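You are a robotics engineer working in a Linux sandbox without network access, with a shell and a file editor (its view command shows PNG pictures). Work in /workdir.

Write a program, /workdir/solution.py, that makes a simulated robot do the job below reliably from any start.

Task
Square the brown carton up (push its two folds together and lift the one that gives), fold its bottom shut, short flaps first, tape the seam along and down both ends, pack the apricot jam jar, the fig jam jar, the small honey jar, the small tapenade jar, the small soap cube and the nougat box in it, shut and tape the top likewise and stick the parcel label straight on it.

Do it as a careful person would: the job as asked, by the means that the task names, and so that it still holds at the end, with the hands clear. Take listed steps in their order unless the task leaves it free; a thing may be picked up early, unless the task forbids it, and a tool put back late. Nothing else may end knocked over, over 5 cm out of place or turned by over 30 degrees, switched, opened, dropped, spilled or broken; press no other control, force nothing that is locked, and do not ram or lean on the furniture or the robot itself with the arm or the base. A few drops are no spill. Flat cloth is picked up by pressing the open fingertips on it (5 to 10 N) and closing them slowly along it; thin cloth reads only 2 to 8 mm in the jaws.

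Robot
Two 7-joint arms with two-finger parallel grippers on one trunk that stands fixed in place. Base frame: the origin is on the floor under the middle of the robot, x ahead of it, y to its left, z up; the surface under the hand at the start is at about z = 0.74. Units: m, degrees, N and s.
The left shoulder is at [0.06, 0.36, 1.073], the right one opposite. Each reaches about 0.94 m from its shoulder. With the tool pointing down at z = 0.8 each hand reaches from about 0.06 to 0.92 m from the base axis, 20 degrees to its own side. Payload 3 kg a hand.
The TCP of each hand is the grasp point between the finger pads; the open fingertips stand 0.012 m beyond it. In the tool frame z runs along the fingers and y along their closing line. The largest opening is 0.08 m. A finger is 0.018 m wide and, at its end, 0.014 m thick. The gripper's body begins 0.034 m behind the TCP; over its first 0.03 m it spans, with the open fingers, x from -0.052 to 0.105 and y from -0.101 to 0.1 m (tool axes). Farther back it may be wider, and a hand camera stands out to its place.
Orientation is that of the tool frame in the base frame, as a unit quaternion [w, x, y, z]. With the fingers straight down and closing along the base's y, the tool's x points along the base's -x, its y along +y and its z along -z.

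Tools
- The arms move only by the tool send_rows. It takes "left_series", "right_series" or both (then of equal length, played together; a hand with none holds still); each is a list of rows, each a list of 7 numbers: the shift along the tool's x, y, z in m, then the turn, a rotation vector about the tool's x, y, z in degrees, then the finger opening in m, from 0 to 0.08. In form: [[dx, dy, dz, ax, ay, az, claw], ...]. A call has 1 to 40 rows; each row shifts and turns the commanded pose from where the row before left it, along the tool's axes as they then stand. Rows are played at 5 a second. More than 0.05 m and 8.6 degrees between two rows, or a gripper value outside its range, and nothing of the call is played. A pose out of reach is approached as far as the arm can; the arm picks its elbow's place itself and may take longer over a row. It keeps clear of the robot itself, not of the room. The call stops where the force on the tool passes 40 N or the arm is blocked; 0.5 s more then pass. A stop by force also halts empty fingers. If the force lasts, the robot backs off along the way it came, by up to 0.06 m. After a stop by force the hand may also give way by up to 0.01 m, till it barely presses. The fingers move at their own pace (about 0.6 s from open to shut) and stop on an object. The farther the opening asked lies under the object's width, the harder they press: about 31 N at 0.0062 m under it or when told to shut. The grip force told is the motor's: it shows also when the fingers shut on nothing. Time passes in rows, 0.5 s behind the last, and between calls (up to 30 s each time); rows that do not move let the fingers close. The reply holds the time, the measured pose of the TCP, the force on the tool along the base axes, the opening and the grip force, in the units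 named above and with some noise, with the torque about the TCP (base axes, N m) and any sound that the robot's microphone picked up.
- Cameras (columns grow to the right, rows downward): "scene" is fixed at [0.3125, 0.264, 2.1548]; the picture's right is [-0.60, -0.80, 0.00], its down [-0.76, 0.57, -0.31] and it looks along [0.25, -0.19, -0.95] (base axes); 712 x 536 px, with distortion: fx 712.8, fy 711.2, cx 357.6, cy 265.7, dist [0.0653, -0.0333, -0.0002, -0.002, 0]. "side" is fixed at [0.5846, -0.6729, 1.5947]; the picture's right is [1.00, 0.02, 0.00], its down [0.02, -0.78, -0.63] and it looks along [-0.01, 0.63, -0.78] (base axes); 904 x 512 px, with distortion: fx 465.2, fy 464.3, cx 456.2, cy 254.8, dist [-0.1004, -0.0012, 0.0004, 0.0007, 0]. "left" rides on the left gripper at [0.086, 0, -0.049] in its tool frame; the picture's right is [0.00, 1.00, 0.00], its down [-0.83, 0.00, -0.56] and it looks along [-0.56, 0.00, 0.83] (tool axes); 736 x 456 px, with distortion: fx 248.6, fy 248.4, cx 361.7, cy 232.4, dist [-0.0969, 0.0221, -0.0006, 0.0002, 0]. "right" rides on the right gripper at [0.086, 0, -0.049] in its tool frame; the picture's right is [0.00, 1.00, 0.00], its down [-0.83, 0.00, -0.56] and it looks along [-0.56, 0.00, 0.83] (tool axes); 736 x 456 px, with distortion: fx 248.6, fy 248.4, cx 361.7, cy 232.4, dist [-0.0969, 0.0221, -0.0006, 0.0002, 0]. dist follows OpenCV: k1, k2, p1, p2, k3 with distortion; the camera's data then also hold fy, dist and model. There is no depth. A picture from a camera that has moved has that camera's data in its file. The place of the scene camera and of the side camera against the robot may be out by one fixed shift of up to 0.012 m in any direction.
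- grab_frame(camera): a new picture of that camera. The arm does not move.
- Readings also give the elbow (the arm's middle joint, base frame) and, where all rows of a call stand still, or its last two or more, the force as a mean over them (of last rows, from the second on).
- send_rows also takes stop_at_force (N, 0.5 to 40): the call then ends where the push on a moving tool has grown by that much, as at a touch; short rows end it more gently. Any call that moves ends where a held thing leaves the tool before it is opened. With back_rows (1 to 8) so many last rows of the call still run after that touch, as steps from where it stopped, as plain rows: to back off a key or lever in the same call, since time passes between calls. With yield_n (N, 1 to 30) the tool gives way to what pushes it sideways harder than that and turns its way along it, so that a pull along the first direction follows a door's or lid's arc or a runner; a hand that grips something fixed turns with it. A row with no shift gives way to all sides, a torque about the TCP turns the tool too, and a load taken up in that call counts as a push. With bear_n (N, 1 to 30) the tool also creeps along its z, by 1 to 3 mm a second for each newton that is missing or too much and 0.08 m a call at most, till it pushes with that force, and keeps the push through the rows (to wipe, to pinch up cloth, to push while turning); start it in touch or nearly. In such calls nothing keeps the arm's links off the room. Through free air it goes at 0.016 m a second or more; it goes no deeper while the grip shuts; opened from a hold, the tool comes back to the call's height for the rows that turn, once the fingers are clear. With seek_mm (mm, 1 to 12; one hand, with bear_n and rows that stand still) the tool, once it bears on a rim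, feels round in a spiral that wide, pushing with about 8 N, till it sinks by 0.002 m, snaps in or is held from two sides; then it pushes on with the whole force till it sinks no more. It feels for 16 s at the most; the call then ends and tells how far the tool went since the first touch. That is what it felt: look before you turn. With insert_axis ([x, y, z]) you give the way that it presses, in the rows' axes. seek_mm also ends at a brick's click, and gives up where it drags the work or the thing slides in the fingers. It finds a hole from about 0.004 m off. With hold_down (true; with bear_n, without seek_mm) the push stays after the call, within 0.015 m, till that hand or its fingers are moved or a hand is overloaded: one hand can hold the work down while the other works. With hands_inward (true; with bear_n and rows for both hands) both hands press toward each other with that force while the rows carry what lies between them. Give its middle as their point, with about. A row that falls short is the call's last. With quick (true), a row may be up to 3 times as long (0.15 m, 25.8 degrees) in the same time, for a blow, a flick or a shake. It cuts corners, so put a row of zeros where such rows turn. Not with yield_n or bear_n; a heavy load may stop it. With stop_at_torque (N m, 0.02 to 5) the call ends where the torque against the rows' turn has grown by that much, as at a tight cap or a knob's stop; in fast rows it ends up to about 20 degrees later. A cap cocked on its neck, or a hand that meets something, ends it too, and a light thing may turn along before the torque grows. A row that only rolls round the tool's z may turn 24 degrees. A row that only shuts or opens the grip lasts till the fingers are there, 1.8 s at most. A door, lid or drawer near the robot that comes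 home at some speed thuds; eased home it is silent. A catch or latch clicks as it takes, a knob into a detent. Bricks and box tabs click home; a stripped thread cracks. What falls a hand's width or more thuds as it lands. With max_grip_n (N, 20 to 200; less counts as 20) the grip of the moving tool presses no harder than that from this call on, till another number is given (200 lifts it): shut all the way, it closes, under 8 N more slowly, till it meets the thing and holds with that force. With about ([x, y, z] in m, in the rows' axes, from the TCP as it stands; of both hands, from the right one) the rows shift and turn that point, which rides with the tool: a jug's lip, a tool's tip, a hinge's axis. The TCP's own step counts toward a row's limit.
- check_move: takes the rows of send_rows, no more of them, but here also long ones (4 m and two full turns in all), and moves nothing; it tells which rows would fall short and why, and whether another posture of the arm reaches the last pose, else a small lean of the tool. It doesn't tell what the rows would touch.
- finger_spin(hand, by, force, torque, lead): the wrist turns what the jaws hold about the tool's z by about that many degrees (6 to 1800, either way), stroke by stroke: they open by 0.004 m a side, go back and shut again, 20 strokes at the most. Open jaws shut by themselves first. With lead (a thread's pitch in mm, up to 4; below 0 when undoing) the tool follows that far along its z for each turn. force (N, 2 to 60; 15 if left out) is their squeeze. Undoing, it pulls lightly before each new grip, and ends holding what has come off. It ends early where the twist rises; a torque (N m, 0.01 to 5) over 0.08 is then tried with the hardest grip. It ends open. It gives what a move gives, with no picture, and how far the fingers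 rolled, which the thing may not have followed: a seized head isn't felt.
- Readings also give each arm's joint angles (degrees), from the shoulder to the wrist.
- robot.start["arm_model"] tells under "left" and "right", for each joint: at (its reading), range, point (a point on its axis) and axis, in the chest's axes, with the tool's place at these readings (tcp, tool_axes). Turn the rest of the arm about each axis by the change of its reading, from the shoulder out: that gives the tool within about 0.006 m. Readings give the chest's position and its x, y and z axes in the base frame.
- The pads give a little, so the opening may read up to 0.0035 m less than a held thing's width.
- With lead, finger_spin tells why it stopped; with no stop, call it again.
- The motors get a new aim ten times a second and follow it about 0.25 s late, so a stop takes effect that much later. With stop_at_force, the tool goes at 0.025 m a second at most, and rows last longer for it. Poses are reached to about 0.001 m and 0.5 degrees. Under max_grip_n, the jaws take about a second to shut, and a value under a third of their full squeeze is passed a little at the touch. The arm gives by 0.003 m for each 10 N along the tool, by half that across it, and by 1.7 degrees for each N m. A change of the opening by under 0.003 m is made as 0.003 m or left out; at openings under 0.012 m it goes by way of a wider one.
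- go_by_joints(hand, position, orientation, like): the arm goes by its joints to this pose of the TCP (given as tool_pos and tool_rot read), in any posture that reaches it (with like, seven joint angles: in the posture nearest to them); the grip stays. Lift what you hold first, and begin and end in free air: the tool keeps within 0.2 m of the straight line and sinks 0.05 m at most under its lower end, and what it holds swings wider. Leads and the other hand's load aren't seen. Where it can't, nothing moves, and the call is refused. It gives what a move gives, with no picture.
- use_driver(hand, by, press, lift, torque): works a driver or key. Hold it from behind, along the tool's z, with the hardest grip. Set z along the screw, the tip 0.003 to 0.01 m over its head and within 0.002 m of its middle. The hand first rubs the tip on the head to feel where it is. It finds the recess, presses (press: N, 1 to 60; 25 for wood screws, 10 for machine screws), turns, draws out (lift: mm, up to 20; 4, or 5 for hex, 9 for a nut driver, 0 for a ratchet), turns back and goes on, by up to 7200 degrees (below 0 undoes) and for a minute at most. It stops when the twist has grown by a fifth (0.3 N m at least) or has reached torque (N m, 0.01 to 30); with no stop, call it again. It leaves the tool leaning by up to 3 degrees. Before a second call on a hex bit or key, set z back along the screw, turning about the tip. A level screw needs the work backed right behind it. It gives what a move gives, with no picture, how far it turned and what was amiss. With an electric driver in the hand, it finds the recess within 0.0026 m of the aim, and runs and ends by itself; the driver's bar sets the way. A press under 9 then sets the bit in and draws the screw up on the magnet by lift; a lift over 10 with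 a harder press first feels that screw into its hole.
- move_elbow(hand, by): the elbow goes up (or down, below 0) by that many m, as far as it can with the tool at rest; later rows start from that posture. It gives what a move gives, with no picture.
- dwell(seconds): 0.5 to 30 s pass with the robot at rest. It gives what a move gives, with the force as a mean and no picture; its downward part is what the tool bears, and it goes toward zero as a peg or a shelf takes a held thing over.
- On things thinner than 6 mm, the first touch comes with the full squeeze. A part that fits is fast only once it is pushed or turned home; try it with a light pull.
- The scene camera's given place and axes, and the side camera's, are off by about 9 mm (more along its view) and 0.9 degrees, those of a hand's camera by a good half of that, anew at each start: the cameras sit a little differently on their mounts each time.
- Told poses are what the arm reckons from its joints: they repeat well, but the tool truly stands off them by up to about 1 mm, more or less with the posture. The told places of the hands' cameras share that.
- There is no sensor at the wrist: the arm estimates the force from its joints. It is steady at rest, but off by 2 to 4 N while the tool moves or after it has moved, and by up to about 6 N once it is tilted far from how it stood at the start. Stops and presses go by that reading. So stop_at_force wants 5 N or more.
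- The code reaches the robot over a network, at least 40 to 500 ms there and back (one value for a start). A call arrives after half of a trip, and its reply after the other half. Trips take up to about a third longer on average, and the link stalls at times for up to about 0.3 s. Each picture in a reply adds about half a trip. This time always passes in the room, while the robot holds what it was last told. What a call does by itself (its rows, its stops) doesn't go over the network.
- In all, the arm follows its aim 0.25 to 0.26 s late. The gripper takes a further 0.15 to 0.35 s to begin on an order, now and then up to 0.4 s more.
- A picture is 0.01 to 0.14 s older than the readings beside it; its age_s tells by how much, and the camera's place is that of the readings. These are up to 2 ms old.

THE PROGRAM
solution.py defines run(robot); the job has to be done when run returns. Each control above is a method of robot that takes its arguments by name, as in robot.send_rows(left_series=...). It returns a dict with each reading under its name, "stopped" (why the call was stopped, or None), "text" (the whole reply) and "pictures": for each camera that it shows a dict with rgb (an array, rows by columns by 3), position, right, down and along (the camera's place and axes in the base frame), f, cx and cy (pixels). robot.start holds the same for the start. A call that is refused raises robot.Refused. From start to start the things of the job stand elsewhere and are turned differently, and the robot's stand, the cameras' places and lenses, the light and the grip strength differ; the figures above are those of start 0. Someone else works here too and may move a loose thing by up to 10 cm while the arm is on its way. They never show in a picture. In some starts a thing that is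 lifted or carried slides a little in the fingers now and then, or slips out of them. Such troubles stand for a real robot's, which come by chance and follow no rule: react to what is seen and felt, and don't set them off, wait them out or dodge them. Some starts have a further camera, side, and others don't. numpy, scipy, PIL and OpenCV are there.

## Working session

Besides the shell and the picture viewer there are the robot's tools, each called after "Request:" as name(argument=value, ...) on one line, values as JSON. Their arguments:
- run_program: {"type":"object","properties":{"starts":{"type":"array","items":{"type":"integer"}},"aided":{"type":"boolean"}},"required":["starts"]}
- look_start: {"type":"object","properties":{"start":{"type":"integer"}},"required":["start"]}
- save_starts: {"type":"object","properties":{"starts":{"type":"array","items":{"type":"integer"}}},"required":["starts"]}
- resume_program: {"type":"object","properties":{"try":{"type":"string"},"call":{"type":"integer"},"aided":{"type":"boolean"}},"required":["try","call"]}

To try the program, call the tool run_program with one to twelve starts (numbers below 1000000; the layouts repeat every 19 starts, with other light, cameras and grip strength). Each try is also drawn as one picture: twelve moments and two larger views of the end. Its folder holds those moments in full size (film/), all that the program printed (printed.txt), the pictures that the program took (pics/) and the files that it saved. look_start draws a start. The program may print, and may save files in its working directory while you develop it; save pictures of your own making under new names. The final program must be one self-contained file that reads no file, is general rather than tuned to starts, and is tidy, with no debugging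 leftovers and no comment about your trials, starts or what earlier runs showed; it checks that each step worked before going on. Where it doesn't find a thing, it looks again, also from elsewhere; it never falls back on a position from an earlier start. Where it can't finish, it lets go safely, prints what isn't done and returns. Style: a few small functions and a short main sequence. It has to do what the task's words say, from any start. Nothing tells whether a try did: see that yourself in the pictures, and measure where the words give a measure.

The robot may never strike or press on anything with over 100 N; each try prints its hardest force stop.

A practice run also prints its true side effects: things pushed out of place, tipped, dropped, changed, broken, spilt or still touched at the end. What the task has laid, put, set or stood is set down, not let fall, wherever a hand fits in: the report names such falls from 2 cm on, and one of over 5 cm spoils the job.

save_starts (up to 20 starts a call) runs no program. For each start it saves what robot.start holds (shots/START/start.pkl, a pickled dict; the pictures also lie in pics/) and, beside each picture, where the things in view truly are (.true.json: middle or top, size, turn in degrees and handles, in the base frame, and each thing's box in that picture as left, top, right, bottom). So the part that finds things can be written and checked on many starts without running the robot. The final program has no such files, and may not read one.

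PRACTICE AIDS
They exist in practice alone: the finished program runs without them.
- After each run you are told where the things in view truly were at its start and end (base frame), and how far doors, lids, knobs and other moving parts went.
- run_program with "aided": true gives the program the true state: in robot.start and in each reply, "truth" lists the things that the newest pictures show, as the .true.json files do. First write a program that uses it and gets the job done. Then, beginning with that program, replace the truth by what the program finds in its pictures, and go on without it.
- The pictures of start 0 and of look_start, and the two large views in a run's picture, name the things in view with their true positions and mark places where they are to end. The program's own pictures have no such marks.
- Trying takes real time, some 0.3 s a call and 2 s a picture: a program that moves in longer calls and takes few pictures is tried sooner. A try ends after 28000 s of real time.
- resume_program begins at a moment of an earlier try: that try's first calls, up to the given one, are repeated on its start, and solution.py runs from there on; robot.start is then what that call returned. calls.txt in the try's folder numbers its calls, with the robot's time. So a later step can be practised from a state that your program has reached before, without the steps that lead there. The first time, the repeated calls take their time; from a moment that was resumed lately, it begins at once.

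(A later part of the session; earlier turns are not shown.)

```bash
cd /workdir; tail -12 runs/011*/log.txt | cut -c1-150; for r in 013 014 015 016 017; do echo == $r; grep -o "^.\{0,14\}\|th [0-9]*" runs/${r}*/log.txt | paste -sd' ' | sed 's/|[lr][^t]*t/t/g' | cut -c1-500; done; grep -n "square(" runs/01[2-6]*/solution.py | cut -c1-150
```

```text
130 |r 578,58,856 e -0,-0,1 F 0,2,1 | th 128  [0.581, 0.083, 0.741] -90.0 0
STOPPED stopped in row 1 (right hand): the force on the tool passed its limit at 43 N (the reading
150 |r 584,90,842 e 0,0,0 F -2,4,4 | th 135  [0.585, 0.11, 0.741] -91.0 0
140 |r 579,75,843 e 0,1,2 F 2,6,5 | th 135  [0.58, 0.096, 0.741] -91.0 0
130 |r 579,55,858 e 0,-1,-0 F 1,4,-1 | th 127  [0.579, 0.09, 0.741] -91.0 0
120 |r 579,35,872 e 0,-0,-0 F 0,2,-0 | th 116  [0.579, 0.09, 0.741] -91.0 0
110 |r 579,12,882 e 0,-1,-0 F -0,2,0 | th 105  [0.579, 0.09, 0.741] -91.0 0
100 |r 579,-11,888 e 0,-1,-0 F -0,2,-2 | th 94  [0.579, 0.09, 0.741] -91.0 0
90 |r 579,-35,891 e 0,-0,-0 F 2,3,0 | th 89  [0.579, 0.09, 0.741] -91.0 0
80 |r 579,-60,890 e 0,-0,1 F 0,3,-2 | th 89  [0.579, 0.09, 0.741] -91.0 0
 |l 579,403,976 e 0,-1,1 F -0,-0,-3 |r 579,-89,940 e 0,0,1 F -1,1,0 | th 89  [0.579, 0.09, 0.741] -91.0 0
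 |l 579,403,976 e 0,-1,1 F -0,0,-2 |r 579,-89,940 e 0,0,1 F -2,1,0 | th 89  [0.579, 0.09, 0.741] -91.0 0
== 013
 roller 700,-2  roller 698,-2  roller 699,-2  roller 699,-2  roller 694,-1  roller 688,-2  roller 679,-2  roller 659,-1  roller 629,-2  roller 599,-1  roller 569,-1  roller 569,-2  roller 569,-2  roller 569,-2 10 roller 569, 20 roller 569, 30 roller 569, 40 roller 569, 50 roller 569, 60 roller 571, NOTE ['the rig STOPPED stoppe 70 roller 573, NOTE ['the rig  roller 570,-2
== 014
 roller 679,-2  th 2  roller 679,-2  roller 680,-2  roller 680,-2  roller 675,-2  roller 660,-1  roller 630,-1  roller 599,-1  roller 570,-1  roller 540,-1  th 2  roller 539,-2  roller 540,-2  roller 540,-2 10 roller 540, 20 roller 539, 30 roller 539, 40 roller 539, 50 roller 539,  roller 519,-2  th 2
== 015
carton [0.579, carton inside  carton right b carton back wa carton back to carton back bo carton left wa pre th 89 pinch th 90 up th 89 turned th 86 yawed th 84 down th 84 free th 84 carton [0.592, carton inside  carton right b carton back bo carton front b carton right w carton back wa carton left bo
== 016
pre th 84 10 th 89 20 th 95 30 th 109 45 th 116 60 th 121 45 th 120 30 th 110 15 th 94 0 th 92 30 th 108 60 th 112 75 th 115 90 th 116 75 th 124 60 th 123 45 th 120 30 th 111 15 th 95 45 th 118 75 th 122 90 th 124 100 th 124 110 th 124 90 th 124 75 th 124 60 th 123 45 th 120 30 th 110  th 110
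== 017
#50  th 86 #58 pre th 86  [0.517, 0.057 inside [0.588, left bottom fl right bottom f left wall [0.5 right wall [0. front bottom f back bottom fl left top flap  #59 near th 86 #60 5 th 90 #61 15 th 90 #62 30 th 90 #63 45 th 90 #64 60 th 90 #65 75 th 90 #66 90 th 90 #68 80 th 90 #69 70 th 90 #70 60 th 90 #71 50 th 90 #72 40 th 90 #73 25 th 90 #74 60 th 90 #75 90 th 90 #76 100 th 90 #77 110 th 90 #79 90 th 90 #80 75 th 90 #81 60 th 90 #82 45 th 90 #83 30 th 90 #84  th 90
```

```bash
cd /workdir && ls && cat B L && cat src/a_core.py && cat e.py
```

```text
B
L
__pycache__
base.py
chk.py
crop.py
e.py
kin.py
lib.py
mont.py
pics
runs
shots
solution.py
sq.py
src
start0
t.py
t2.py
v
#!/bin/bash
cat src/*.py e.py > solution.py; python chk.py
#!/bin/bash
# L [width] [run dir]
R=${2:-$(ls -d runs/* | tail -1)}; echo $R $(date +%T); cat $(find $R -name log.txt) | grep -v "NOTE [0-9]* \['heard: rip[, rip]*'\]" | sed -e 's/[BFLR][BT]:-\?0 //g' -e 's/ 0\./ ./g;s/-0\./-./g;s/\[0\./[./g;s/  */ /g' | cut -c1-${1:-220}
"""Erect a carton, tape its bottom, pack six goods, tape its top and label it."""
from collections import namedtuple

import cv2
import numpy as np
from scipy.optimize import least_squares
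from scipy.spatial.transform import Rotation

X, Y, Z = np.eye(3)
HANDS = ('left', 'right')
SIDES = {'left': Y, 'right': -Y}
TABLE = 0.74


class Failed(Exception):
    """A step did not work and cannot be put right."""


# ---------------------------------------------------------------- geometry

def vec(*values):
    return np.array(values, float)


def unit(v):
    return np.asarray(v, float) / np.linalg.norm(v)


def sin(degrees):
    return np.sin(np.radians(degrees))


def cos(degrees):
    return np.cos(np.radians(degrees))


def turn(axis, degrees):
    return Rotation.from_rotvec(unit(axis) * np.radians(degrees)).as_matrix()


def frame(z, x):
    return np.column_stack([x, np.cross(z, x), z])


def down(yaw=0.0):
    """Fingers straight down; at yaw 0 the camera is on the robot's side."""
    return turn(Z, yaw) @ frame(-Z, -X)


def lean(side, degrees, camera=1):
    """Hand leaning toward `side`, its camera on the upper (1) or lower (-1) side."""
    return frame(-side * sin(degrees) - Z * cos(degrees),
                 camera * (Z * sin(degrees) - side * cos(degrees)))


def touch(point, normal, rot, claw, gap=0.0):
    """Hand pose whose fingertips stand `gap` off the plane through `point`."""
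    reach = abs(rot[:, 0] @ normal) * 0.009 + abs(rot[:, 1] @ normal) * (claw / 2 + 0.014)
    return point + (gap + reach) * normal - 0.012 * rot[:, 2], rot, claw


# ---------------------------------------------------------------- motion

class Arms:
    """Moves both hands through waypoints (position, rotation, opening); None keeps a value."""

    def __init__(self, robot):
        self.robot, self.reading = robot, robot.start
        self.aim = {h: self.pose(h) for h in HANDS}
        self.claw = {h: min(0.08, max(0.0, self.width(h))) for h in HANDS}
        self.heard = ''

    def pose(self, hand):
        w, x, y, z = self.reading[hand + '_tool_rot']
        return vec(*self.reading[hand + '_tool_pos']), Rotation.from_quat([x, y, z, w]).as_matrix()

    def width(self, hand):
        return self.reading[hand + '_width']

    def rows(self, paths, step, twist):
        rows = {h: [] for h in paths}
        for k in range(max(map(len, paths.values()))):
            legs, count = {}, 1
            for hand, path in paths.items():
                old = (*self.aim[hand], self.claw[hand])
                asked = (*(path[k] if k < len(path) else ()), None, None, None)
                pos, rot, claw = (o if a is None else a for o, a in zip(old, asked))
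                spin = Rotation.from_matrix(old[1].T @ rot).as_rotvec()
                legs[hand] = old[1], pos - old[0], spin, claw
                size = max(np.linalg.norm(pos - old[0]) / step, np.degrees(np.linalg.norm(spin)) / twist)
                count = max(count, int(np.ceil(size - 1e-6)))
                self.aim[hand], self.claw[hand] = (pos, rot), claw
            for hand, (rot, shift, spin, claw) in legs.items():
                for i in range(count):
                    axes = rot @ Rotation.from_rotvec(spin * i / count).as_matrix()
                    rows[hand].append(np.r_[axes.T @ shift / count, np.degrees(spin) / count, claw].tolist())
        return rows

    def move(self, paths, step=0.04, twist=8.0, **options):
        """Plays the paths; returns True where a stop that was asked for ended them."""
        paths = {h: p if isinstance(p, list) else [p] for h, p in paths.items()}
        rows = self.rows(paths, step, twist)
        for first in range(0, len(rows[next(iter(rows))]), 40):
            series = {h + '_series': r[first:first + 40] for h, r in rows.items()}
            self.reading = self.robot.send_rows(**series, **options)
            text, stopped = self.reading['text'], self.reading['stopped']
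            self.heard += ' '.join(line for line in text.splitlines() if line.startswith('heard'))
            if stopped or 'out of reach' in text:
                self.aim.update({h: self.pose(h) for h in paths})
                if stopped and 'stop_at_force' in options:
                    return True
                raise Failed(stopped or 'a pose was out of reach')
        return False

    def follow(self, steps, step=0.04, twist=8.0):
        self.move({h: [poses[h] for poses in steps] for h in HANDS}, step, twist)

    def go(self, hand, pos=None, rot=None, claw=None, **options):
        return self.move({hand: (pos, rot, claw)}, **options)

    def shift(self, hand, by, **options):
        return self.go(hand, self.aim[hand][0] + by, **options)

    def grip(self, hand, claw):
        self.move({hand: [(None, None, claw), (), (), ()]})
        return self.width(hand)

    def park(self, spots):
        """Brings the hands up to the spots, fingers down and open, and the arms into their usual posture."""
        paths = {}
        for hand, spot in spots.items():
            pos, rot = self.aim[hand]
            paths[hand] = [(vec(*pos[:2], max(pos[2], min(pos[2] + 0.06, spot[2]))),)]
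            if rot[0, 0] > 0.5:
                paths[hand].append((spot, lean(SIDES[hand], 0, -1)))
            paths[hand].append((spot, down(), 0.08))
        self.move(paths)
        for hand, spot in spots.items():
            usual = vec(0, -20, 0, 135, 0, 62, 0) - 15 * SIDES[hand][1] * vec(1, 0, 0, 0, 0, 0, 1)
            if np.abs(self.reading[hand + '_joint angles'] - usual).max() > 50:
                self.reading = self.robot.go_by_joints(hand=hand, position=spot.tolist(),
                                                       orientation=[0, 0, 1, 0], like=usual.tolist())
                dbg('posture '+hand,1)

    def home(self, *hands):
        self.park({h: vec(0.45, 0, 1.08) + 0.28 * SIDES[h] for h in hands or HANDS})

    def lag(self, hand):
        """How far the hand is held back from its aim: about 0.45 mm for each newton."""
        return self.pose(hand)[0] - self.aim[hand][0]

    def look(self, camera):
        return self.robot.grab_frame(camera=camera)['pictures'][camera]
CALL0=0
def experiment(a): whole(a)
```

```bash
cd /workdir && cat src/c_box.py
```

```text
# ---------------------------------------------------------------- squaring and turning the carton

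FLAP = 0.07
HALF_LONG, HALF_WIDE = 0.1015, 0.0715      # centre to the middle of a wall
ON_FLAPS, ON_BOTTOM = 0.1665, 0.098        # height of the shut upper face


class Box(namedtuple('Box', 'x y yaw height')):
    """The carton standing on the table; `along` is the direction of its seam."""

    @property
    def along(self):
        return turn(Z, self.yaw) @ X

    @property
    def across(self):
        return turn(Z, self.yaw) @ Y

    def at(self, along=0.0, across=0.0, up=0.0):
        return vec(self.x, self.y, TABLE + self.height + up) + along * self.along + across * self.across

    def hinge(self, side):
        if abs(side @ self.along) > 0.5:
            return self.at(up=-0.0045) + HALF_LONG * side
        return self.at(up=-0.0015) + HALF_WIDE * side


def arc(first, last, step=15.0):
    return np.linspace(first, last, int(np.ceil(abs(last - first) / step)) + 1)


def raised(poses, by):
    return {h: (p[0] + by * Z, *p[1:]) for h, p in poses.items()}


def at_folds(x, y, yaw, squeeze, angle=2, leans=(12, 12), press=0.0):
    """Both hands at the folds of the carton, which lies flat around (x, y) and is opened by `angle`."""
    u = turn(Z, yaw) @ X
    fixed = vec(x, y, TABLE + 0.006) - (0.17 - squeeze) * u
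    gives = (vec(x, y, TABLE + 0.0078 + 0.14 * sin(angle) - press)
             + (0.03 + 0.14 * cos(angle) + 0.003 * sin(angle) - squeeze) * u)
    left, right = lean(-u, -leans[0], -1), lean(u, -leans[1], -1)
    return {'left': (fixed + left @ vec(0.009, 0, -0.0075), left, 0.05),
            'right': (gives + right @ vec(0.009, 0, -0.001), right, 0.05)}


def pull_nearer(arms, flat, by):
    """Presses on the middle of the flat carton and draws it toward the robot."""
    middle = vec(*flat[:2], TABLE + 0.0065 + 0.012)
    arms.move({'right': [(middle + 0.1 * Z, down(), 0.08), (middle + 0.01 * Z,)]})
    arms.move({'right': [(middle - 0.003 * Z,), (middle - 0.003 * Z - by * X,)]}, 0.01)
    dbg('pulled')
    arms.shift('right', 0.1 * Z)


def slide_flat(arms, flat, place):
    """Takes the flat carton by its folds and slides it to `place`, its folds left and right."""
    arms.follow([raised(at_folds(*flat, -0.012), 0.1)])
    arms.follow([at_folds(*flat, -0.012)], 0.02)
    arms.follow([at_folds(*flat, 0.002)], 0.005)
    dbg('folds', 1)
    arms.follow([at_folds(*pose, 0.002) for pose in np.linspace(flat, (*place, -90), 7)], 0.015, 4)
    dbg('slid', 1)


def square_up(arms, place):
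    """Pushes the folds together, lifts the one that gives and bends the tube past square."""
    x, y = place

    def opened(angle, shift=0.105, squeeze=0.003, left=-15):
        back = max(0.0, 0.0273 - 0.0655 / np.tan(np.radians(angle)))       # the wall meets the left hand's body
        press = np.interp(angle, (50, 85, 100, 150), (0, 0.008, 0.008, 0.003))
        leans = left, np.interp(angle, (30, 45, 85), (12, 25, 40))
        poses = at_folds(x, y - shift, -90, squeeze, angle, leans, press)
        poses['left'] = (poses['left'][0] + back * Y + 0.0055 * (left < 0) * Z, *poses['left'][1:])
        return poses

    arms.follow([at_folds(x, y, -90, 0.003), raised(at_folds(x, y, -90, 0.003), 0.02)]
                + [raised(at_folds(x, y, -90, s, leans=(-2, -2)), 0.02) for s in (0.003, 0.009)], 0.003, 4)
    dbg('air')
    arms.follow([opened(20, 0, 0.006, 10), opened(30, 0, 0.004, 10), opened(38, 0, 0.004, 10)], 0.007)
    dbg('38')
    arms.follow([opened(38, 0.05, 0.004, 8), opened(45, 0.105, 0.004, 0)], 0.012)
    dbg('45')
    arms.follow([opened(55, squeeze=0.004)], 0.004)
    dbg('55')
    for aa in ((65,75),(85,93,100)):
        arms.follow([opened(a) for a in aa], 0.008); dbg(aa[-1])
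    arms.move({'left': [(arms.aim['left'][0] + 0.01 * Y + 0.03 * Z,), (arms.aim['left'][0] + 0.14 * Y + 0.2 * Z,)]})
    arms.move({'right': [opened(a, squeeze=0.002)['right'] for a in arc(107, 137, 6)]}, 0.012)
    dbg('overbent')
    arms.move({'right': [opened(a, squeeze=0)['right'] for a in arc(130, 80, 10)]}, 0.012)
    arms.shift('right', vec(0, -0.02, 0.08), step=0.02)
    dbg('rest')
    return x, y - 0.035


def stand_up(arms, flap, height, place):
    """Pinches the upper flap, whose edge is at `flap`, and stands the carton with that flap on top at `place`."""
    level, halfway = frame(X, -Y), turn(Y, 45) @ frame(X, -Y)
    grasp, end = flap + 0.025 * X, vec(*place, TABLE + height + 0.0685 - 0.025)
    arms.move({'right': [(grasp - 0.03 * X + 0.12 * Z, frame(-Z, -Y), 0.05),
                         (grasp - 0.06 * X + 0.08 * Z, halfway), (grasp - 0.05 * X, level)]})
    arms.go('right', grasp, step=0.015)
    arms.grip('right', 0.0)
    dbg('pinched',1)
    arms.move({'right': [(vec(*grasp[:2], 1.0),), (vec(*(grasp + end)[:2] / 2, 1.03), halfway),
                         (vec(*place, 1.0), frame(-Z, -Y)), (end + 0.02 * Z,)]}, 0.025, 6)
    dbg('above',1)
    arms.go('right', end, step=0.006)
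    dbg('set')
    arms.grip('right', 0.03)
    arms.shift('right', 0.08 * Z)


def swing_round(arms, box, place):
    """Pinches the far long flap and turns the standing carton till its seam points ahead."""
    side = box.across * np.sign(box.across[0])
    grasp, end = box.hinge(side) + (FLAP - 0.025) * Z, Box(*place, 0, box.height)
    rot = frame(-Z, np.cross(side, Z))
    arms.move({'right': [(grasp + 0.08 * Z, rot, 0.04), (grasp,)]}, 0.03)
    arms.grip('right', 0.0)
    dbg('pinched')
    target = end.hinge(-Y) + (FLAP - 0.025) * Z
    arms.move({'right': [(grasp + 0.01 * Z,), (target + 0.01 * Z, down(0)), (target,)]}, 0.01, 6)
    arms.grip('right', 0.03)
    arms.shift('right', 0.08 * Z)
    dbg('swung')
    return end


def tip_over(arms, box, place):
    """Takes the carton between both hands and stands it on an end, open toward the robot; its bottom is at `place`."""
    def poses(corner, roll, gap, yaw=0.0):
        rot = turn(Z, yaw) @ turn(Y, roll - 50)
        return {h: (corner + rot @ (s * (0.082 + gap) - 0.026 * Z), rot @ lean(s, -1, -1), 0.024)
                for h, s in SIDES.items()}

    start, end = box.at(-0.103), vec(*place, TABLE + 0.206)
    arms.follow([poses(start + 0.12 * Z, 50, 0.05, box.yaw), poses(start + 0.04 * Z, 0, 0.02, box.yaw),
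                 poses(start, 0, 0.012, box.yaw)])
    arms.follow([poses(start, 0, -0.004, box.yaw)], 0.004)
    dbg('squeezed',1)
    arms.follow([poses(start + (end - start) * r / 90 * (X + Y) + (0.206 * sin(r) + ON_FLAPS * (cos(r) - 1) + 0.02) * Z,
                       r, -0.004, box.yaw * (1 - r / 90)) for r in arc(0, 90)], 0.02, 5)
    dbg('rolled',1)
    arms.follow([poses(end, 90, -0.004), poses(end, 90, 0.015)], 0.005)
    arms.follow([poses(end + 0.1 * Z - 0.04 * X, 50, 0.06)])
    dbg('down')


# ---------------------------------------------------------------- flaps

def on_flap(box, side, angle, rot, claw, face=1, gap=0.0):
    """Pose that touches a flap's outer (1) or inner (-1) face. Angle 0 is upright, 90 shut."""
    radius = np.interp(angle, (30, 70), (0.054, 0.04))
    tilt = np.degrees(np.arctan2(rot[:, 2] @ side, -rot[2, 2]))
    edge = box.hinge(side) + FLAP * (Z * cos(angle) - side * sin(angle))
    angle = max(angle, tilt) if face > 0 else min(angle, tilt)      # else its edge meets the finger's side
    outward, normal = Z * cos(angle) - side * sin(angle), face * (side * cos(angle) + Z * sin(angle))
    return touch(edge - (FLAP - radius) * outward, normal, rot, claw, gap + 0.0015)


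def bend_pair(arms, box, left, first, last, leans, camera=-1):
    """Bends two opposite flaps, the left hand's toward `left`, to an angle and eases them back to rest.

    `leans` holds how far each hand leans outward at a flap that is spread and at one that is upright.
    """
    face = np.sign(last - first)

    def poses(angle, gap=0.0):
        return {h: on_flap(box, s, angle, lean(s, np.interp(angle, (-50, 0), tilts), camera), 0.06, face, gap)
                for h, s, tilts in zip(HANDS, (left, -left), leans)}
    arms.follow([raised(poses(first, 0.015), 0.07), poses(first, 0.015)])
    arms.follow([poses(a) for a in arc(first, last)], 0.01)
    dbg('bent',1)
    arms.follow([poses(a) for a in arc(last, last - 60 * face)] + [raised(poses(last - 60 * face, 0.01), 0.08)], 0.02)
    dbg('let go')


def on_seam(box, up):
    """Left hand with one finger on each long flap, out of the way of the tape's far half."""
    return touch(box.at(-0.06, 0, up), Z, lean(unit(box.across - box.along), 30, -1), 0.06)


def fold_long_flaps(arms, box, first):
    """Holds the short flaps down and folds the long ones over them; the left hand keeps them shut."""
    holder = lean(box.across, 20)

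    def hold(up):
        return touch(box.at(across=0.0085, up=up), Z, holder, 0.08)

    def right(angle, gap=0.0):
        pos, rot, claw = on_flap(box, -box.across, angle, lean(-box.across, 70), 0.02, gap=gap)
        return pos + 0.04 * box.along, rot, claw

    def left(angle, gap=0.0):
        return on_flap(box, box.across, angle, lean(box.across, 30, -1), 0.06, gap=gap)

    arms.move({'left': [(box.at(0, 0.1, 0.17), down(), 0.08), hold(0.1)],
               'right': [(box.at(0.04, -0.17, 0.12), down()), right(first, 0.015)]})
    arms.move({'left': [hold(0.05), hold(-0.0045)]}, 0.008)
    dbg('held',1)
    arms.move({'right': [right(a) for a in arc(first, 60)]}, 0.008)
    dbg('right')
    arms.shift('left', -0.11 * holder[:, 2], step=0.02)
    arms.move({'left': [(box.at(-0.02, 0.16, 0.15), down()), (box.at(0, 0.15, 0.13), left(first)[1]), left(first, 0.015)]})
    arms.move({'left': [left(a) for a in arc(first, 60)]}, 0.008)
    dbg('left',1)
    arms.follow([{'left': left(a), 'right': right(a)} for a in (75, 90, 94)], 0.006)
    dbg('both')
    arms.move({'left': [left(84), on_seam(box, 0.004), on_seam(box, -0.007)]}, 0.008, 6)
    dbg('swung',1)
    arms.move({'right': [right(80), (box.at(0.04, -0.15, 0.12),)]}, 0.025)
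    dbg('rest')


# ---------------------------------------------------------------- tape

ROLLER = vec(-0.188, -0.034, 0.0)       # the gun's roller, seen from the hand that holds it


def gun_pose(box, along, up, tilt):
    """Hand pose that puts the roller's axle there; `tilt` swings the handle toward the robot."""
    rot = turn(box.across, -tilt) @ frame(box.across, Z)
    return box.at(along, 0, up) - rot @ ROLLER, rot


def roll(arms, box, points, step=0.008, twist=4.0):
    """Leads the roller through the points; returns how far it is then held back (along, up)."""
    arms.move({'right': [gun_pose(box, *p) for p in points]}, step, twist)
    (pos, rot), (aim, aim_rot) = arms.pose('right'), arms.aim['right']
    lag = pos - aim + (rot - aim_rot) @ ROLLER
    dbg(('roll', f0(points[-1][:2],1e3), f0(lag,1e4)),0,'')
    return vec(lag @ box.along, lag[2], 0)


def press_roller(arms, box, point, give, free):
    """Moves the roller from `point` till the card holds it back by `give`; returns that aim."""
    for _ in range(5):
        miss = (roll(arms, box, [point], 0.004) - free - give) @ unit(give)
        point = point + miss * unit(give)
        if abs(miss) < 0.0012:
            return point
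    raise Failed('the tape gun finds no card to press on')


def take_gun(arms, gun):
    grasp = vec(*gun[:2], TABLE + 0.029) + turn(Z, gun[2]) @ vec(-0.046, -0.016, 0)
    arms.move({'right': [(grasp + 0.25 * Z, down(gun[2]), 0.06), (grasp + 0.04 * Z,)]})
    arms.go('right', grasp, step=0.015)
    arms.grip('right', 0.0)
    dbg('gun')
    arms.go('right', grasp + 0.28 * Z, step=0.03)
    return grasp, down(gun[2])


def put_gun_back(arms, grasp, rot):
    arms.move({'right': [(vec(0.5, -0.2, 1.1), lean(-Y, 90)), (grasp + 0.28 * Z, rot), (grasp + 0.025 * Z,)]})
    arms.go('right', grasp, step=0.006)
    arms.grip('right', 0.05)
    arms.shift('right', 0.25 * Z)


def run_tape(arms, box):
    """Rolls tape up the far wall, along the seam and down the near wall while the left hand holds the flaps."""
    end, tab, flank = 0.103, -0.042, lean(box.across, 45, -1)
    arms.go('right', gun_pose(box, end + 0.03, 0.08, -10)[0] - 0.12 * box.across, gun_pose(box, 0, 0, -10)[1])
    roll(arms, box, [(end + 0.03, 0.06, -10), (end + 0.028, tab, -10)], 0.03)
    free = roll(arms, box, [(end + 0.022, tab, -10)])
    far = press_roller(arms, box, vec(end + 0.007, tab, -10), vec(0.006, 0, 0), free)[0]
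    edge = far - 0.0055
    roll(arms, box, [(far, -0.002, -10)])
    roll(arms, box, [(edge + 0.012 * cos(a), 0.014 * sin(a), -10) for a in (30, 60, 90)], 0.004)
    up = press_roller(arms, box, vec(edge - 0.008, 0.01, -10), vec(0, 0.003, 0), free)[1]
    roll(arms, box, [(end - 0.04, up, -5), (end - 0.07, up, -5)])
    arms.move({'left': [on_seam(box, 0.004), touch(box.at(-0.02, 0.053, 0.004), Z, flank, 0.08),
                        touch(box.at(-0.02, 0.053, -0.008), Z, flank, 0.08)]}, 0.01, 6)
    dbg('flank')
    edge -= 2 * end
    roll(arms, box, [(-0.017, up, 0), (-0.047, up, 20), (-0.072, up - 0.001, 40), (edge + 0.01, up - 0.001, 55)])
    free = roll(arms, box, [(edge - 0.002, up + 0.002, 60), (edge - 0.013, 0.011, 60), (edge - 0.021, 0, 60), (edge - 0.021, -0.005, 60)], 0.004)
    near = press_roller(arms, box, vec(edge - 0.01, -0.005, 60), vec(-0.0055, 0, 0), free)[0]
    roll(arms, box, [(near, tab, 60)])
    roll(arms, box, [(near - 0.002, tab, 46), (near - 0.002, tab, 36)], twist=3)
    roll(arms, box, [(near - 0.04, tab, 36), (near - 0.07, 0.03, 20)], 0.02)
    arms.move({'left': [(box.at(0, 0.1, 0.06),), (box.at(-0.05, 0.22, 0.2), lean(Y, 0, -1))]})


# ---------------------------------------------------------------- packing

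Good = namedtuple('Good', 'name width height grip slot')
GOODS = [Good('apricot jam jar', 0.049, 0.058, 0.017, (1, -1)), Good('fig jam jar', 0.049, 0.058, 0.017, (1, 1)),
         Good('small honey jar', 0.049, 0.058, 0.017, (-1, -1)), Good('small tapenade jar', 0.049, 0.058, 0.017, (-1, 1)),
         Good('small soap cube', 0.046, 0.045, 0.014, (0, -1)), Good('nougat box', 0.05, 0.04, 0.012, (0, 1))]


def pack(arms, box, good, at):
    """Takes one of the goods from `at` (x, y, yaw) and stands it in its slot."""
    end, row = good.slot
    yaw = -90 if end else (at[2] + 135) % 90 - 135
    held = lean(Y, -10 if row > 0 else 0, -1)       # lifts the camera clear of the left flap
    lift = good.height - good.grip + 0.012
    grasp = vec(*at[:2], TABLE + 0.005 + lift)
    arms.move({'left': [(vec(*at[:2], 0.93), turn(Z, yaw + 90) @ held, 0.066), (grasp + 0.07 * Z,)]})
    eyes_snap('good_near', 'left')
    arms.go('left', grasp + 0.03 * Z)
    arms.go('left', grasp, step=0.012)
    width = arms.grip('left', 0.02)
    dbg('got', 0, 'l')
    tilt = turn(Z, box.yaw) @ turn(Y, -15 * end)    # keeps the outer finger off the end wall
    base = box.at(0.066 * end, 0.003 + 0.033 * row, 0.008 + 0.007 * abs(end) - box.height)
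    target, rot = base + lift * tilt[:, 2], tilt @ held
    if not end:                                     # the hand is as long as the carton and stays above it
        target[2] = box.at(up=-0.033 + 0.003 * (row > 0))[2]
    arms.move({'left': [(vec(*at[:2], 0.95),), (vec(*target[:2], 0.95), rot), (target + 0.04 * Z,)]}, 0.03)
    arms.go('left', target, step=0.008)
    dbg('in', 0, 'l')
    arms.grip('left', width + 0.008)
    arms.move({'left': [(target + 0.02 * tilt[:, 2],), (vec(*target[:2], 0.93),)]}, 0.02)
    dbg('out', 0, 'l')


# ---------------------------------------------------------------- label

def pitched(ahead, degrees):
    """Hand pointing ahead and down, one finger above the other."""
    return frame(ahead * cos(degrees) - Z * sin(degrees), np.cross(ahead, Z))


def take_label(arms, label):
    """Pinches the end that overhangs the feeder and peels the label off."""
    ahead = turn(Z, label[2]) @ X
    rot = pitched(ahead, 33)
    grasp = vec(*label[:2], TABLE + 0.0775) - 0.019 * ahead - 0.032 * rot[:, 2]
    arms.move({'right': [(grasp - 0.05 * ahead + 0.15 * Z, pitched(ahead, 90), 0.06), (grasp - 0.05 * rot[:, 2], rot)]})
    eyes_snap('label_near', 'right')
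    arms.go('right', grasp, step=0.01)
    arms.grip('right', 0.0)
    dbg('pinched', 1, 'r')
    arms.move({'right': [(grasp + 0.05 * Z + 0.018 * ahead,), (grasp + 0.13 * Z + 0.025 * ahead,)]}, 0.008)
    eyes_snap('label_held', 'right')


def lay_label(arms, box):
    """Sets the free end down first, lowers the rest after it and draws the finger out from under it."""
    rot = pitched(box.along, 50)

    def hold(along, up, claw=0.0):
        return box.at(along, 0.028, up) - 0.012 * rot[:, 2], rot, claw
    arms.move({'right': hold(0, 0.11)}, 0.02)
    dbg('over', 1, 'r')
    arms.move({'right': [hold(0, 0.078), hold(-0.016, 0.06), hold(-0.028, 0.04), hold(-0.031, 0.02),
                         hold(-0.031, 0.022, 0.016), (), (), (), hold(-0.05, 0.02, 0.016), hold(-0.075, 0.03, 0.016)]}, 0.005)
    arms.shift('right', 0.08 * Z)


def press_label(arms, box):
    """Presses the label on from its middle outward."""
    path = []
    for along in (0, 0.025, 0.047, -0.025, -0.047):
        path += [touch(box.at(along, 0.028, up), Z, down(box.yaw), 0.03) for up in (0.01, -0.003, -0.003, 0.01)]
    arms.move({'right': [touch(box.at(0, 0.028, 0.05), Z, down(box.yaw), 0.03)]})
    arms.move({'right': path}, 0.007)
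```

```bash
cd /workdir && cat src/y_dev.py && cat lib.py && ls runs
```

```text
# ================= development harness
import builtins
def print(*a, **k):
    with open('log.txt', 'a') as f: builtins.print(*a, file=f)
np.set_printoptions(precision=4, suppress=True, linewidth=200)
V = vec
class Spy:
    def __init__(s, robot): s.r = robot; s.n = CALL0; s.start = robot.start; s.Refused = robot.Refused; s.truth = {}; s.all = {}; s.take(robot.start)
    def take(s, rep):
        if rep.get('truth'): s.truth = {t['name']: t for t in rep['truth']}; s.all.update(s.truth)
        notes = [l for l in rep.get('text','').split('\n') if ': [' not in l and '_width' not in l and '_grasp' not in l and not l.startswith(('clock','stop'))]
        if notes and 'left_tool_pos' in rep and s.n > CALL0: print('  NOTE', s.n, notes)
        if rep.get('stopped'): print('  STOP', s.n, rep['stopped'][:70])
        return rep
    def __getattr__(s, k):
        def call(**kw):
            s.n += 1; return s.take(getattr(s.r, k)(**kw))
        return call
def f0(v, k=1): return ','.join('%.0f' % x for x in np.asarray(v)*k)
def state():
    T = A.robot.truth; c = T.get('brown carton', {}); i = T.get('brown carton inside', {})
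    a = {''.join(w[0] for w in k.split()[2:4]).upper(): t['now'] for k, t in T.items() if 'now' in t}
    w = [180-v if k=='BW' else v for k,v in a.items() if k[1]=='W']
    return ('th %.0f ' % w[0] if w else '') + ' '.join('%s:%.0f' % kv for kv in sorted(a.items()) if kv[0][1]!='W' and abs(kv[1])>1.5) + (f" in {f0(i['top'],1000)} y{i['yaw']:.0f}" if i else '') + (f" t{c['tilt']}" if c else '')
def dbg(tag='', q=False, hands='lr'):
    r = A.reading
    print(f'#{A.robot.n}', tag, *[f"|{h[0]} {f0(A.pose(h)[0],1000)} e {f0(A.lag(h),1000)} F {f0(r[h+'_force'])}" + (f" w {1000*r[h+'_width']:.1f}" if r[h+'_grasp_force']>3 else '') + (f" q {f0(r[h+'_joint angles'])}" if q else '') for h in HANDS if h[0] in hands], '|', state())
def dump(word='carton'):
    for k,t in A.robot.truth.items():
        if word in k: print('  ', k.replace('brown carton',''), t.get('centre',t.get('top')), t.get('pivot',''), t.get('now',''), t.get('yaw',''), t.get('tilt',''))
import json
def eyes_snap(tag, *cams):
    T = {}
    for c in cams:
        p = A.look(c); T.update(A.robot.truth)
        with open('looks.jsonl', 'a') as f:
            f.write(json.dumps(dict(tag=tag, cam=c, call=A.robot.n, position=list(map(float,p['position'])), truth=A.robot.truth,
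                   pose=[A.pose(h)[0].tolist()+A.pose(h)[1].ravel().tolist()+[A.width(h)] for h in HANDS]))+'\n')
    A.robot.truth = T
    return T
def true_thing(name, tag, *cams):
    T = eyes_snap(tag, *cams)
    if name not in T: T = eyes_snap(tag, 'scene')
    if name not in T: raise Failed('no '+name)
    return V(*T[name]['centre'][:2], T[name]['yaw'])
def true_box(guess, top, tag):
    A.park({h: V(guess.x-0.02, guess.y, TABLE+top+0.17)+0.2*SIDES[h] for h in HANDS})
    T = eyes_snap(tag, 'left', 'right'); t = T.get('brown carton inside'); base = round(guess.yaw/90)*90
    if t: b = Box(t['top'][0], t['top'][1], (t['yaw']-base+90)%180-90+base, guess.height)
    else:
        b = Box(*T['brown carton']['centre'][:2], (T['brown carton']['yaw']-base+90)%180-90+base, guess.height)
        s = np.sign((V(*T['brown carton back wall']['centre']) - b.at()) @ b.across)
        b = Box(*b.at(0, s*HALF_WIDE)[:2], b.yaw, b.height)
    dbg((tag, f0(b[:2],1000), round(b.yaw), 'off', f0(V(*b[:2])-guess[:2],1000)),0,'')
    return b
def true_flat(tag):
    t = eyes_snap(tag, 'left', 'right').get('brown carton inside') or A.robot.all['brown carton inside']; y = t['yaw']
    return V(*(V(*t['top']) + turn(Z, y) @ V(0.07, 0.042, 0))[:2], y)
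ENDS=[(10,28),(0,14)]
def st_calib(a):
    a.home(); eyes_snap('cal','left','right')
    for x,y,z,yaw,tilt in ((0.58,0.36,1.0,60,0),(0.66,0.3,0.98,0,34),(0.58,0.24,1.0,-60,0),(0.52,0.36,0.98,0,0)):
        a.move({h:(V(x,y*s[1],z),turn(Z,yaw*s[1])@lean(-X,-tilt,-1)) for h,s in SIDES.items()}); eyes_snap('cal','left','right')
    a.park({h:V(0.58,0.16*s[1],1.04) for h,s in SIDES.items()})
def st_square(a):
    flat=true_flat('flat'); T=a.robot.all
    left=min(T[g.name]['centre'][1] for g in GOODS)-0.055; right=T['green tape gun']['centre'][1]+0.0625
    mid=(left+right)/2; y0=float(np.clip(mid-0.02,-0.08,0.01)); print(flat,left,right,mid,y0)
    far=flat[0]+0.17*abs(cos(flat[2]))
    if far>0.75:
        a.home('left'); pull_nearer(a,flat,far-0.73); a.park({h:V(0.58,0.16*s[1],1.04) for h,s in SIDES.items()}); flat=true_flat('flat'); print(flat)
    slide_flat(a,flat,(0.62,mid)); x,y=square_up(a,(0.62,mid))
    a.park({h:V(x-0.04,y,1.06)+0.2*s for h,s in SIDES.items()})
    c=true_thing('brown carton','tube','left','right'); dbg(('tube',c,x,y),0,'')
    a.home('left')
    stand_up(a, V(c[0]-0.119,c[1],0.885), ON_FLAPS, (0.57+HALF_WIDE,y0))
    return Box(0.57,y0,90,ON_FLAPS)
def st_bottom(a,box):
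    place=box[:2]
    box=true_box(box,0.235,'b_open')
    bend_pair(a, box, box.along, 0, 118, [(75,75)]*2, 1)
    box=true_box(box,0.235,'b_short'); a.home('left')
    box=true_box(swing_round(a, box, place),0.235,'b_swung')
    fold_long_flaps(a, box, 0); st_tape(a,box)
    return true_box(box,ON_FLAPS,'b_taped')
def st_tape(a,box):
    a.home('right'); gun=true_thing('green tape gun','gun_far','right')
    a.go('right',V(gun[0],gun[1],0.94),down(gun[2])); gun=true_thing('green tape gun','gun','right')
    held=take_gun(a, gun); run_tape(a, box); put_gun_back(a,*held)
def st_flip(a,box,y0):
    tip_over(a, box, (0.61,y0)); a.park({h:V(0.5,y0,1.1)+0.2*s for h,s in SIDES.items()}); eyes_snap('on_end','left','right'); dump('left top flap'); dump('right top flap')
    a.home('left')
    stand_up(a, V(0.61-ON_FLAPS,y0,TABLE+0.2045), ON_BOTTOM, (0.57+HALF_LONG,y0))
    return true_box(Box(0.57,y0,0,ON_BOTTOM),0.168,'t_open')
def over_ends(a,box):
    a.move({'left':(box.at(-0.15,0.15,0.17),down(0)), 'right':(box.at(0.1,-0.15,0.17),down(90))})
def st_spread(a,box):
    bend_pair(a, box, box.across, 0, -148, [(0,5)]*2)
    box=true_box(box,0.168,'t_long'); over_ends(a,box)
    bend_pair(a, box, -box.along, 0, -100, ENDS)
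    return true_box(box,0.168,'t_spread')
def st_pack(a,box):
    a.home('right')
    for g in GOODS:
        t=a.robot.all[g.name]['centre']
        a.go('left',V(t[0]-0.03,t[1],0.96),down(0),0.08); at=true_thing(g.name,'good_far','left'); pack(a, box, g, at)
        a.go('left',box.at(-0.01,0,0.16),down(0),0.08); T=eyes_snap('packed','left'); t=T.get(g.name); print(g.name, t and (f0(V(*t['centre'])-box.at(),1000),t['yaw'],t['tilt']))
    return true_box(box,0.168,'t_packed')
def st_top(a,box):
    over_ends(a,box); bend_pair(a, box, -box.along, -50, 116, ENDS)
    box=true_box(box,0.168,'t_short')
    bend_pair(a, box, box.across, -80, 0, [(35,35)]*2)
    box=true_box(box,0.168,'t_raised')
    fold_long_flaps(a, box, -30); st_tape(a,box)
    return true_box(box,ON_BOTTOM,'t_taped')
def st_label(a,box):
    a.home(); t=true_thing('parcel label','label_far','right')
    a.go('right',V(t[0]-0.03,t[1],0.96),down(0)); t=true_thing('parcel label','label','right')+V(0,0,90)
    take_label(a,t); lay_label(a,box); box=true_box(box,ON_BOTTOM,'laid'); a.home('left'); press_label(a,box)
    true_box(box,ON_BOTTOM,'done'); dump('label')
def whole(a):
    st_calib(a); box=st_square(a); y0=box.y
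    box=st_bottom(a,box); box=st_flip(a,box,y0); box=st_spread(a,box); box=st_pack(a,box); box=st_top(a,box); st_label(a,box)
def run(robot):
    global A
    A = Arms(Spy(robot))
    try: experiment(A)
    except (Failed, robot.Refused) as e:
        print('FAILED', e); dbg('abort', 1); eyes_snap('abort', 'scene', 'left', 'right')
import pickle, cv2, numpy as np, json
def proj(c,P):
    P=np.asarray(P,float); d=P-np.array(c['position'])
    z=d@np.array(c['along']); x=d@np.array(c['right'])/z; y=d@np.array(c['down'])/z
    k1,k2,p1,p2,k3=c.get('dist',[0]*5); r2=x*x+y*y; g=1+k1*r2+k2*r2*r2+k3*r2**3
    xd=x*g+2*p1*x*y+p2*(r2+2*x*x); yd=y*g+p1*(r2+2*y*y)+2*p2*x*y
    return np.stack([c['cx']+c['f']*xd,c['cy']+c.get('fy',c['f'])*yd],-1)
def ray(c,uv):
    K=np.array([[c['f'],0,c['cx']],[0,c.get('fy',c['f']),c['cy']],[0,0,1]])
    n=cv2.undistortPointsIter(np.array(uv,float).reshape(-1,1,2),K,np.array(c['dist'],float),None,None,(3,50,1e-9)).reshape(-1,2)
    return n[:,:1]*np.array(c['right'])+n[:,1:]*np.array(c['down'])+np.array(c['along'])
def onz(c,uv,z):
    r=ray(c,uv); p=np.array(c['position']); return p+r*((z-p[2])/r[:,2:])
def top(c,z,x0=0.3,x1=1.1,y0=-0.65,y1=0.65,s=0.002):
    xs=np.arange(x1,x0,-s); ys=np.arange(y1,y0,-s)
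    X,Y=np.meshgrid(xs,ys,indexing='ij')
    uv=proj(c,np.stack([X,Y,X*0+z],-1)).astype(np.float32)
    return cv2.remap(c['rgb'],uv[...,0],uv[...,1],cv2.INTER_CUBIC)
def loadpic(p):
    c=json.load(open(p.replace('.png','.json'))); c['rgb']=cv2.imread(p)[:,:,::-1].copy(); return c
def start(i): return pickle.load(open(f'shots/{i}/start.pkl','rb'))
def truth(i):
    T={}
    for cam in ('left','right','side','scene'):
        try:
            for t in json.load(open(f'shots/{i}/pics/000_{cam}.true.json'))['things']: T[t['name']]=t
        except FileNotFoundError: pass
    return T
def grid(ims,n):
    ims=list(ims)
    while len(ims)%n: ims.append(ims[0]*0)
    return np.vstack([np.hstack(ims[k:k+n]) for k in range(0,len(ims),n)])
def tri(obs):
    A=np.zeros((3,3));b=np.zeros(3)
    for c,uv in obs:
        r=ray(c,uv)[0]; r/=np.linalg.norm(r); M=np.eye(3)-np.outer(r,r); A+=M; b+=M@np.array(c['position'])
    p=np.linalg.solve(A,b); return p,[float(np.round(np.linalg.norm(proj(c,p)-uv),1)) for c,uv in obs]
np.set_printoptions(precision=4, suppress=True, linewidth=200)
002_start0
003_start0
004_start13
005_start13
006_start13
007_start13
008_start13
009_start13
010_start13
011_start13
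012_start13
013_start13
014_start13
015_start13
016_start13
017_start13
018_start13
019_start13
020_start13
021_start13
022_start13
023_start13
024_start13
025_start13
026_start13
027_start13
028_start13
029_start13
030_start13
031_start13
032_start13
033_start13
034_start13
035_start13
036_start13
037_start13
038_start13
039_start13
040_start13
041_start11
041_start13
041_start6
042_start11
042_start13
043_start11
044_start11
045_start11
```

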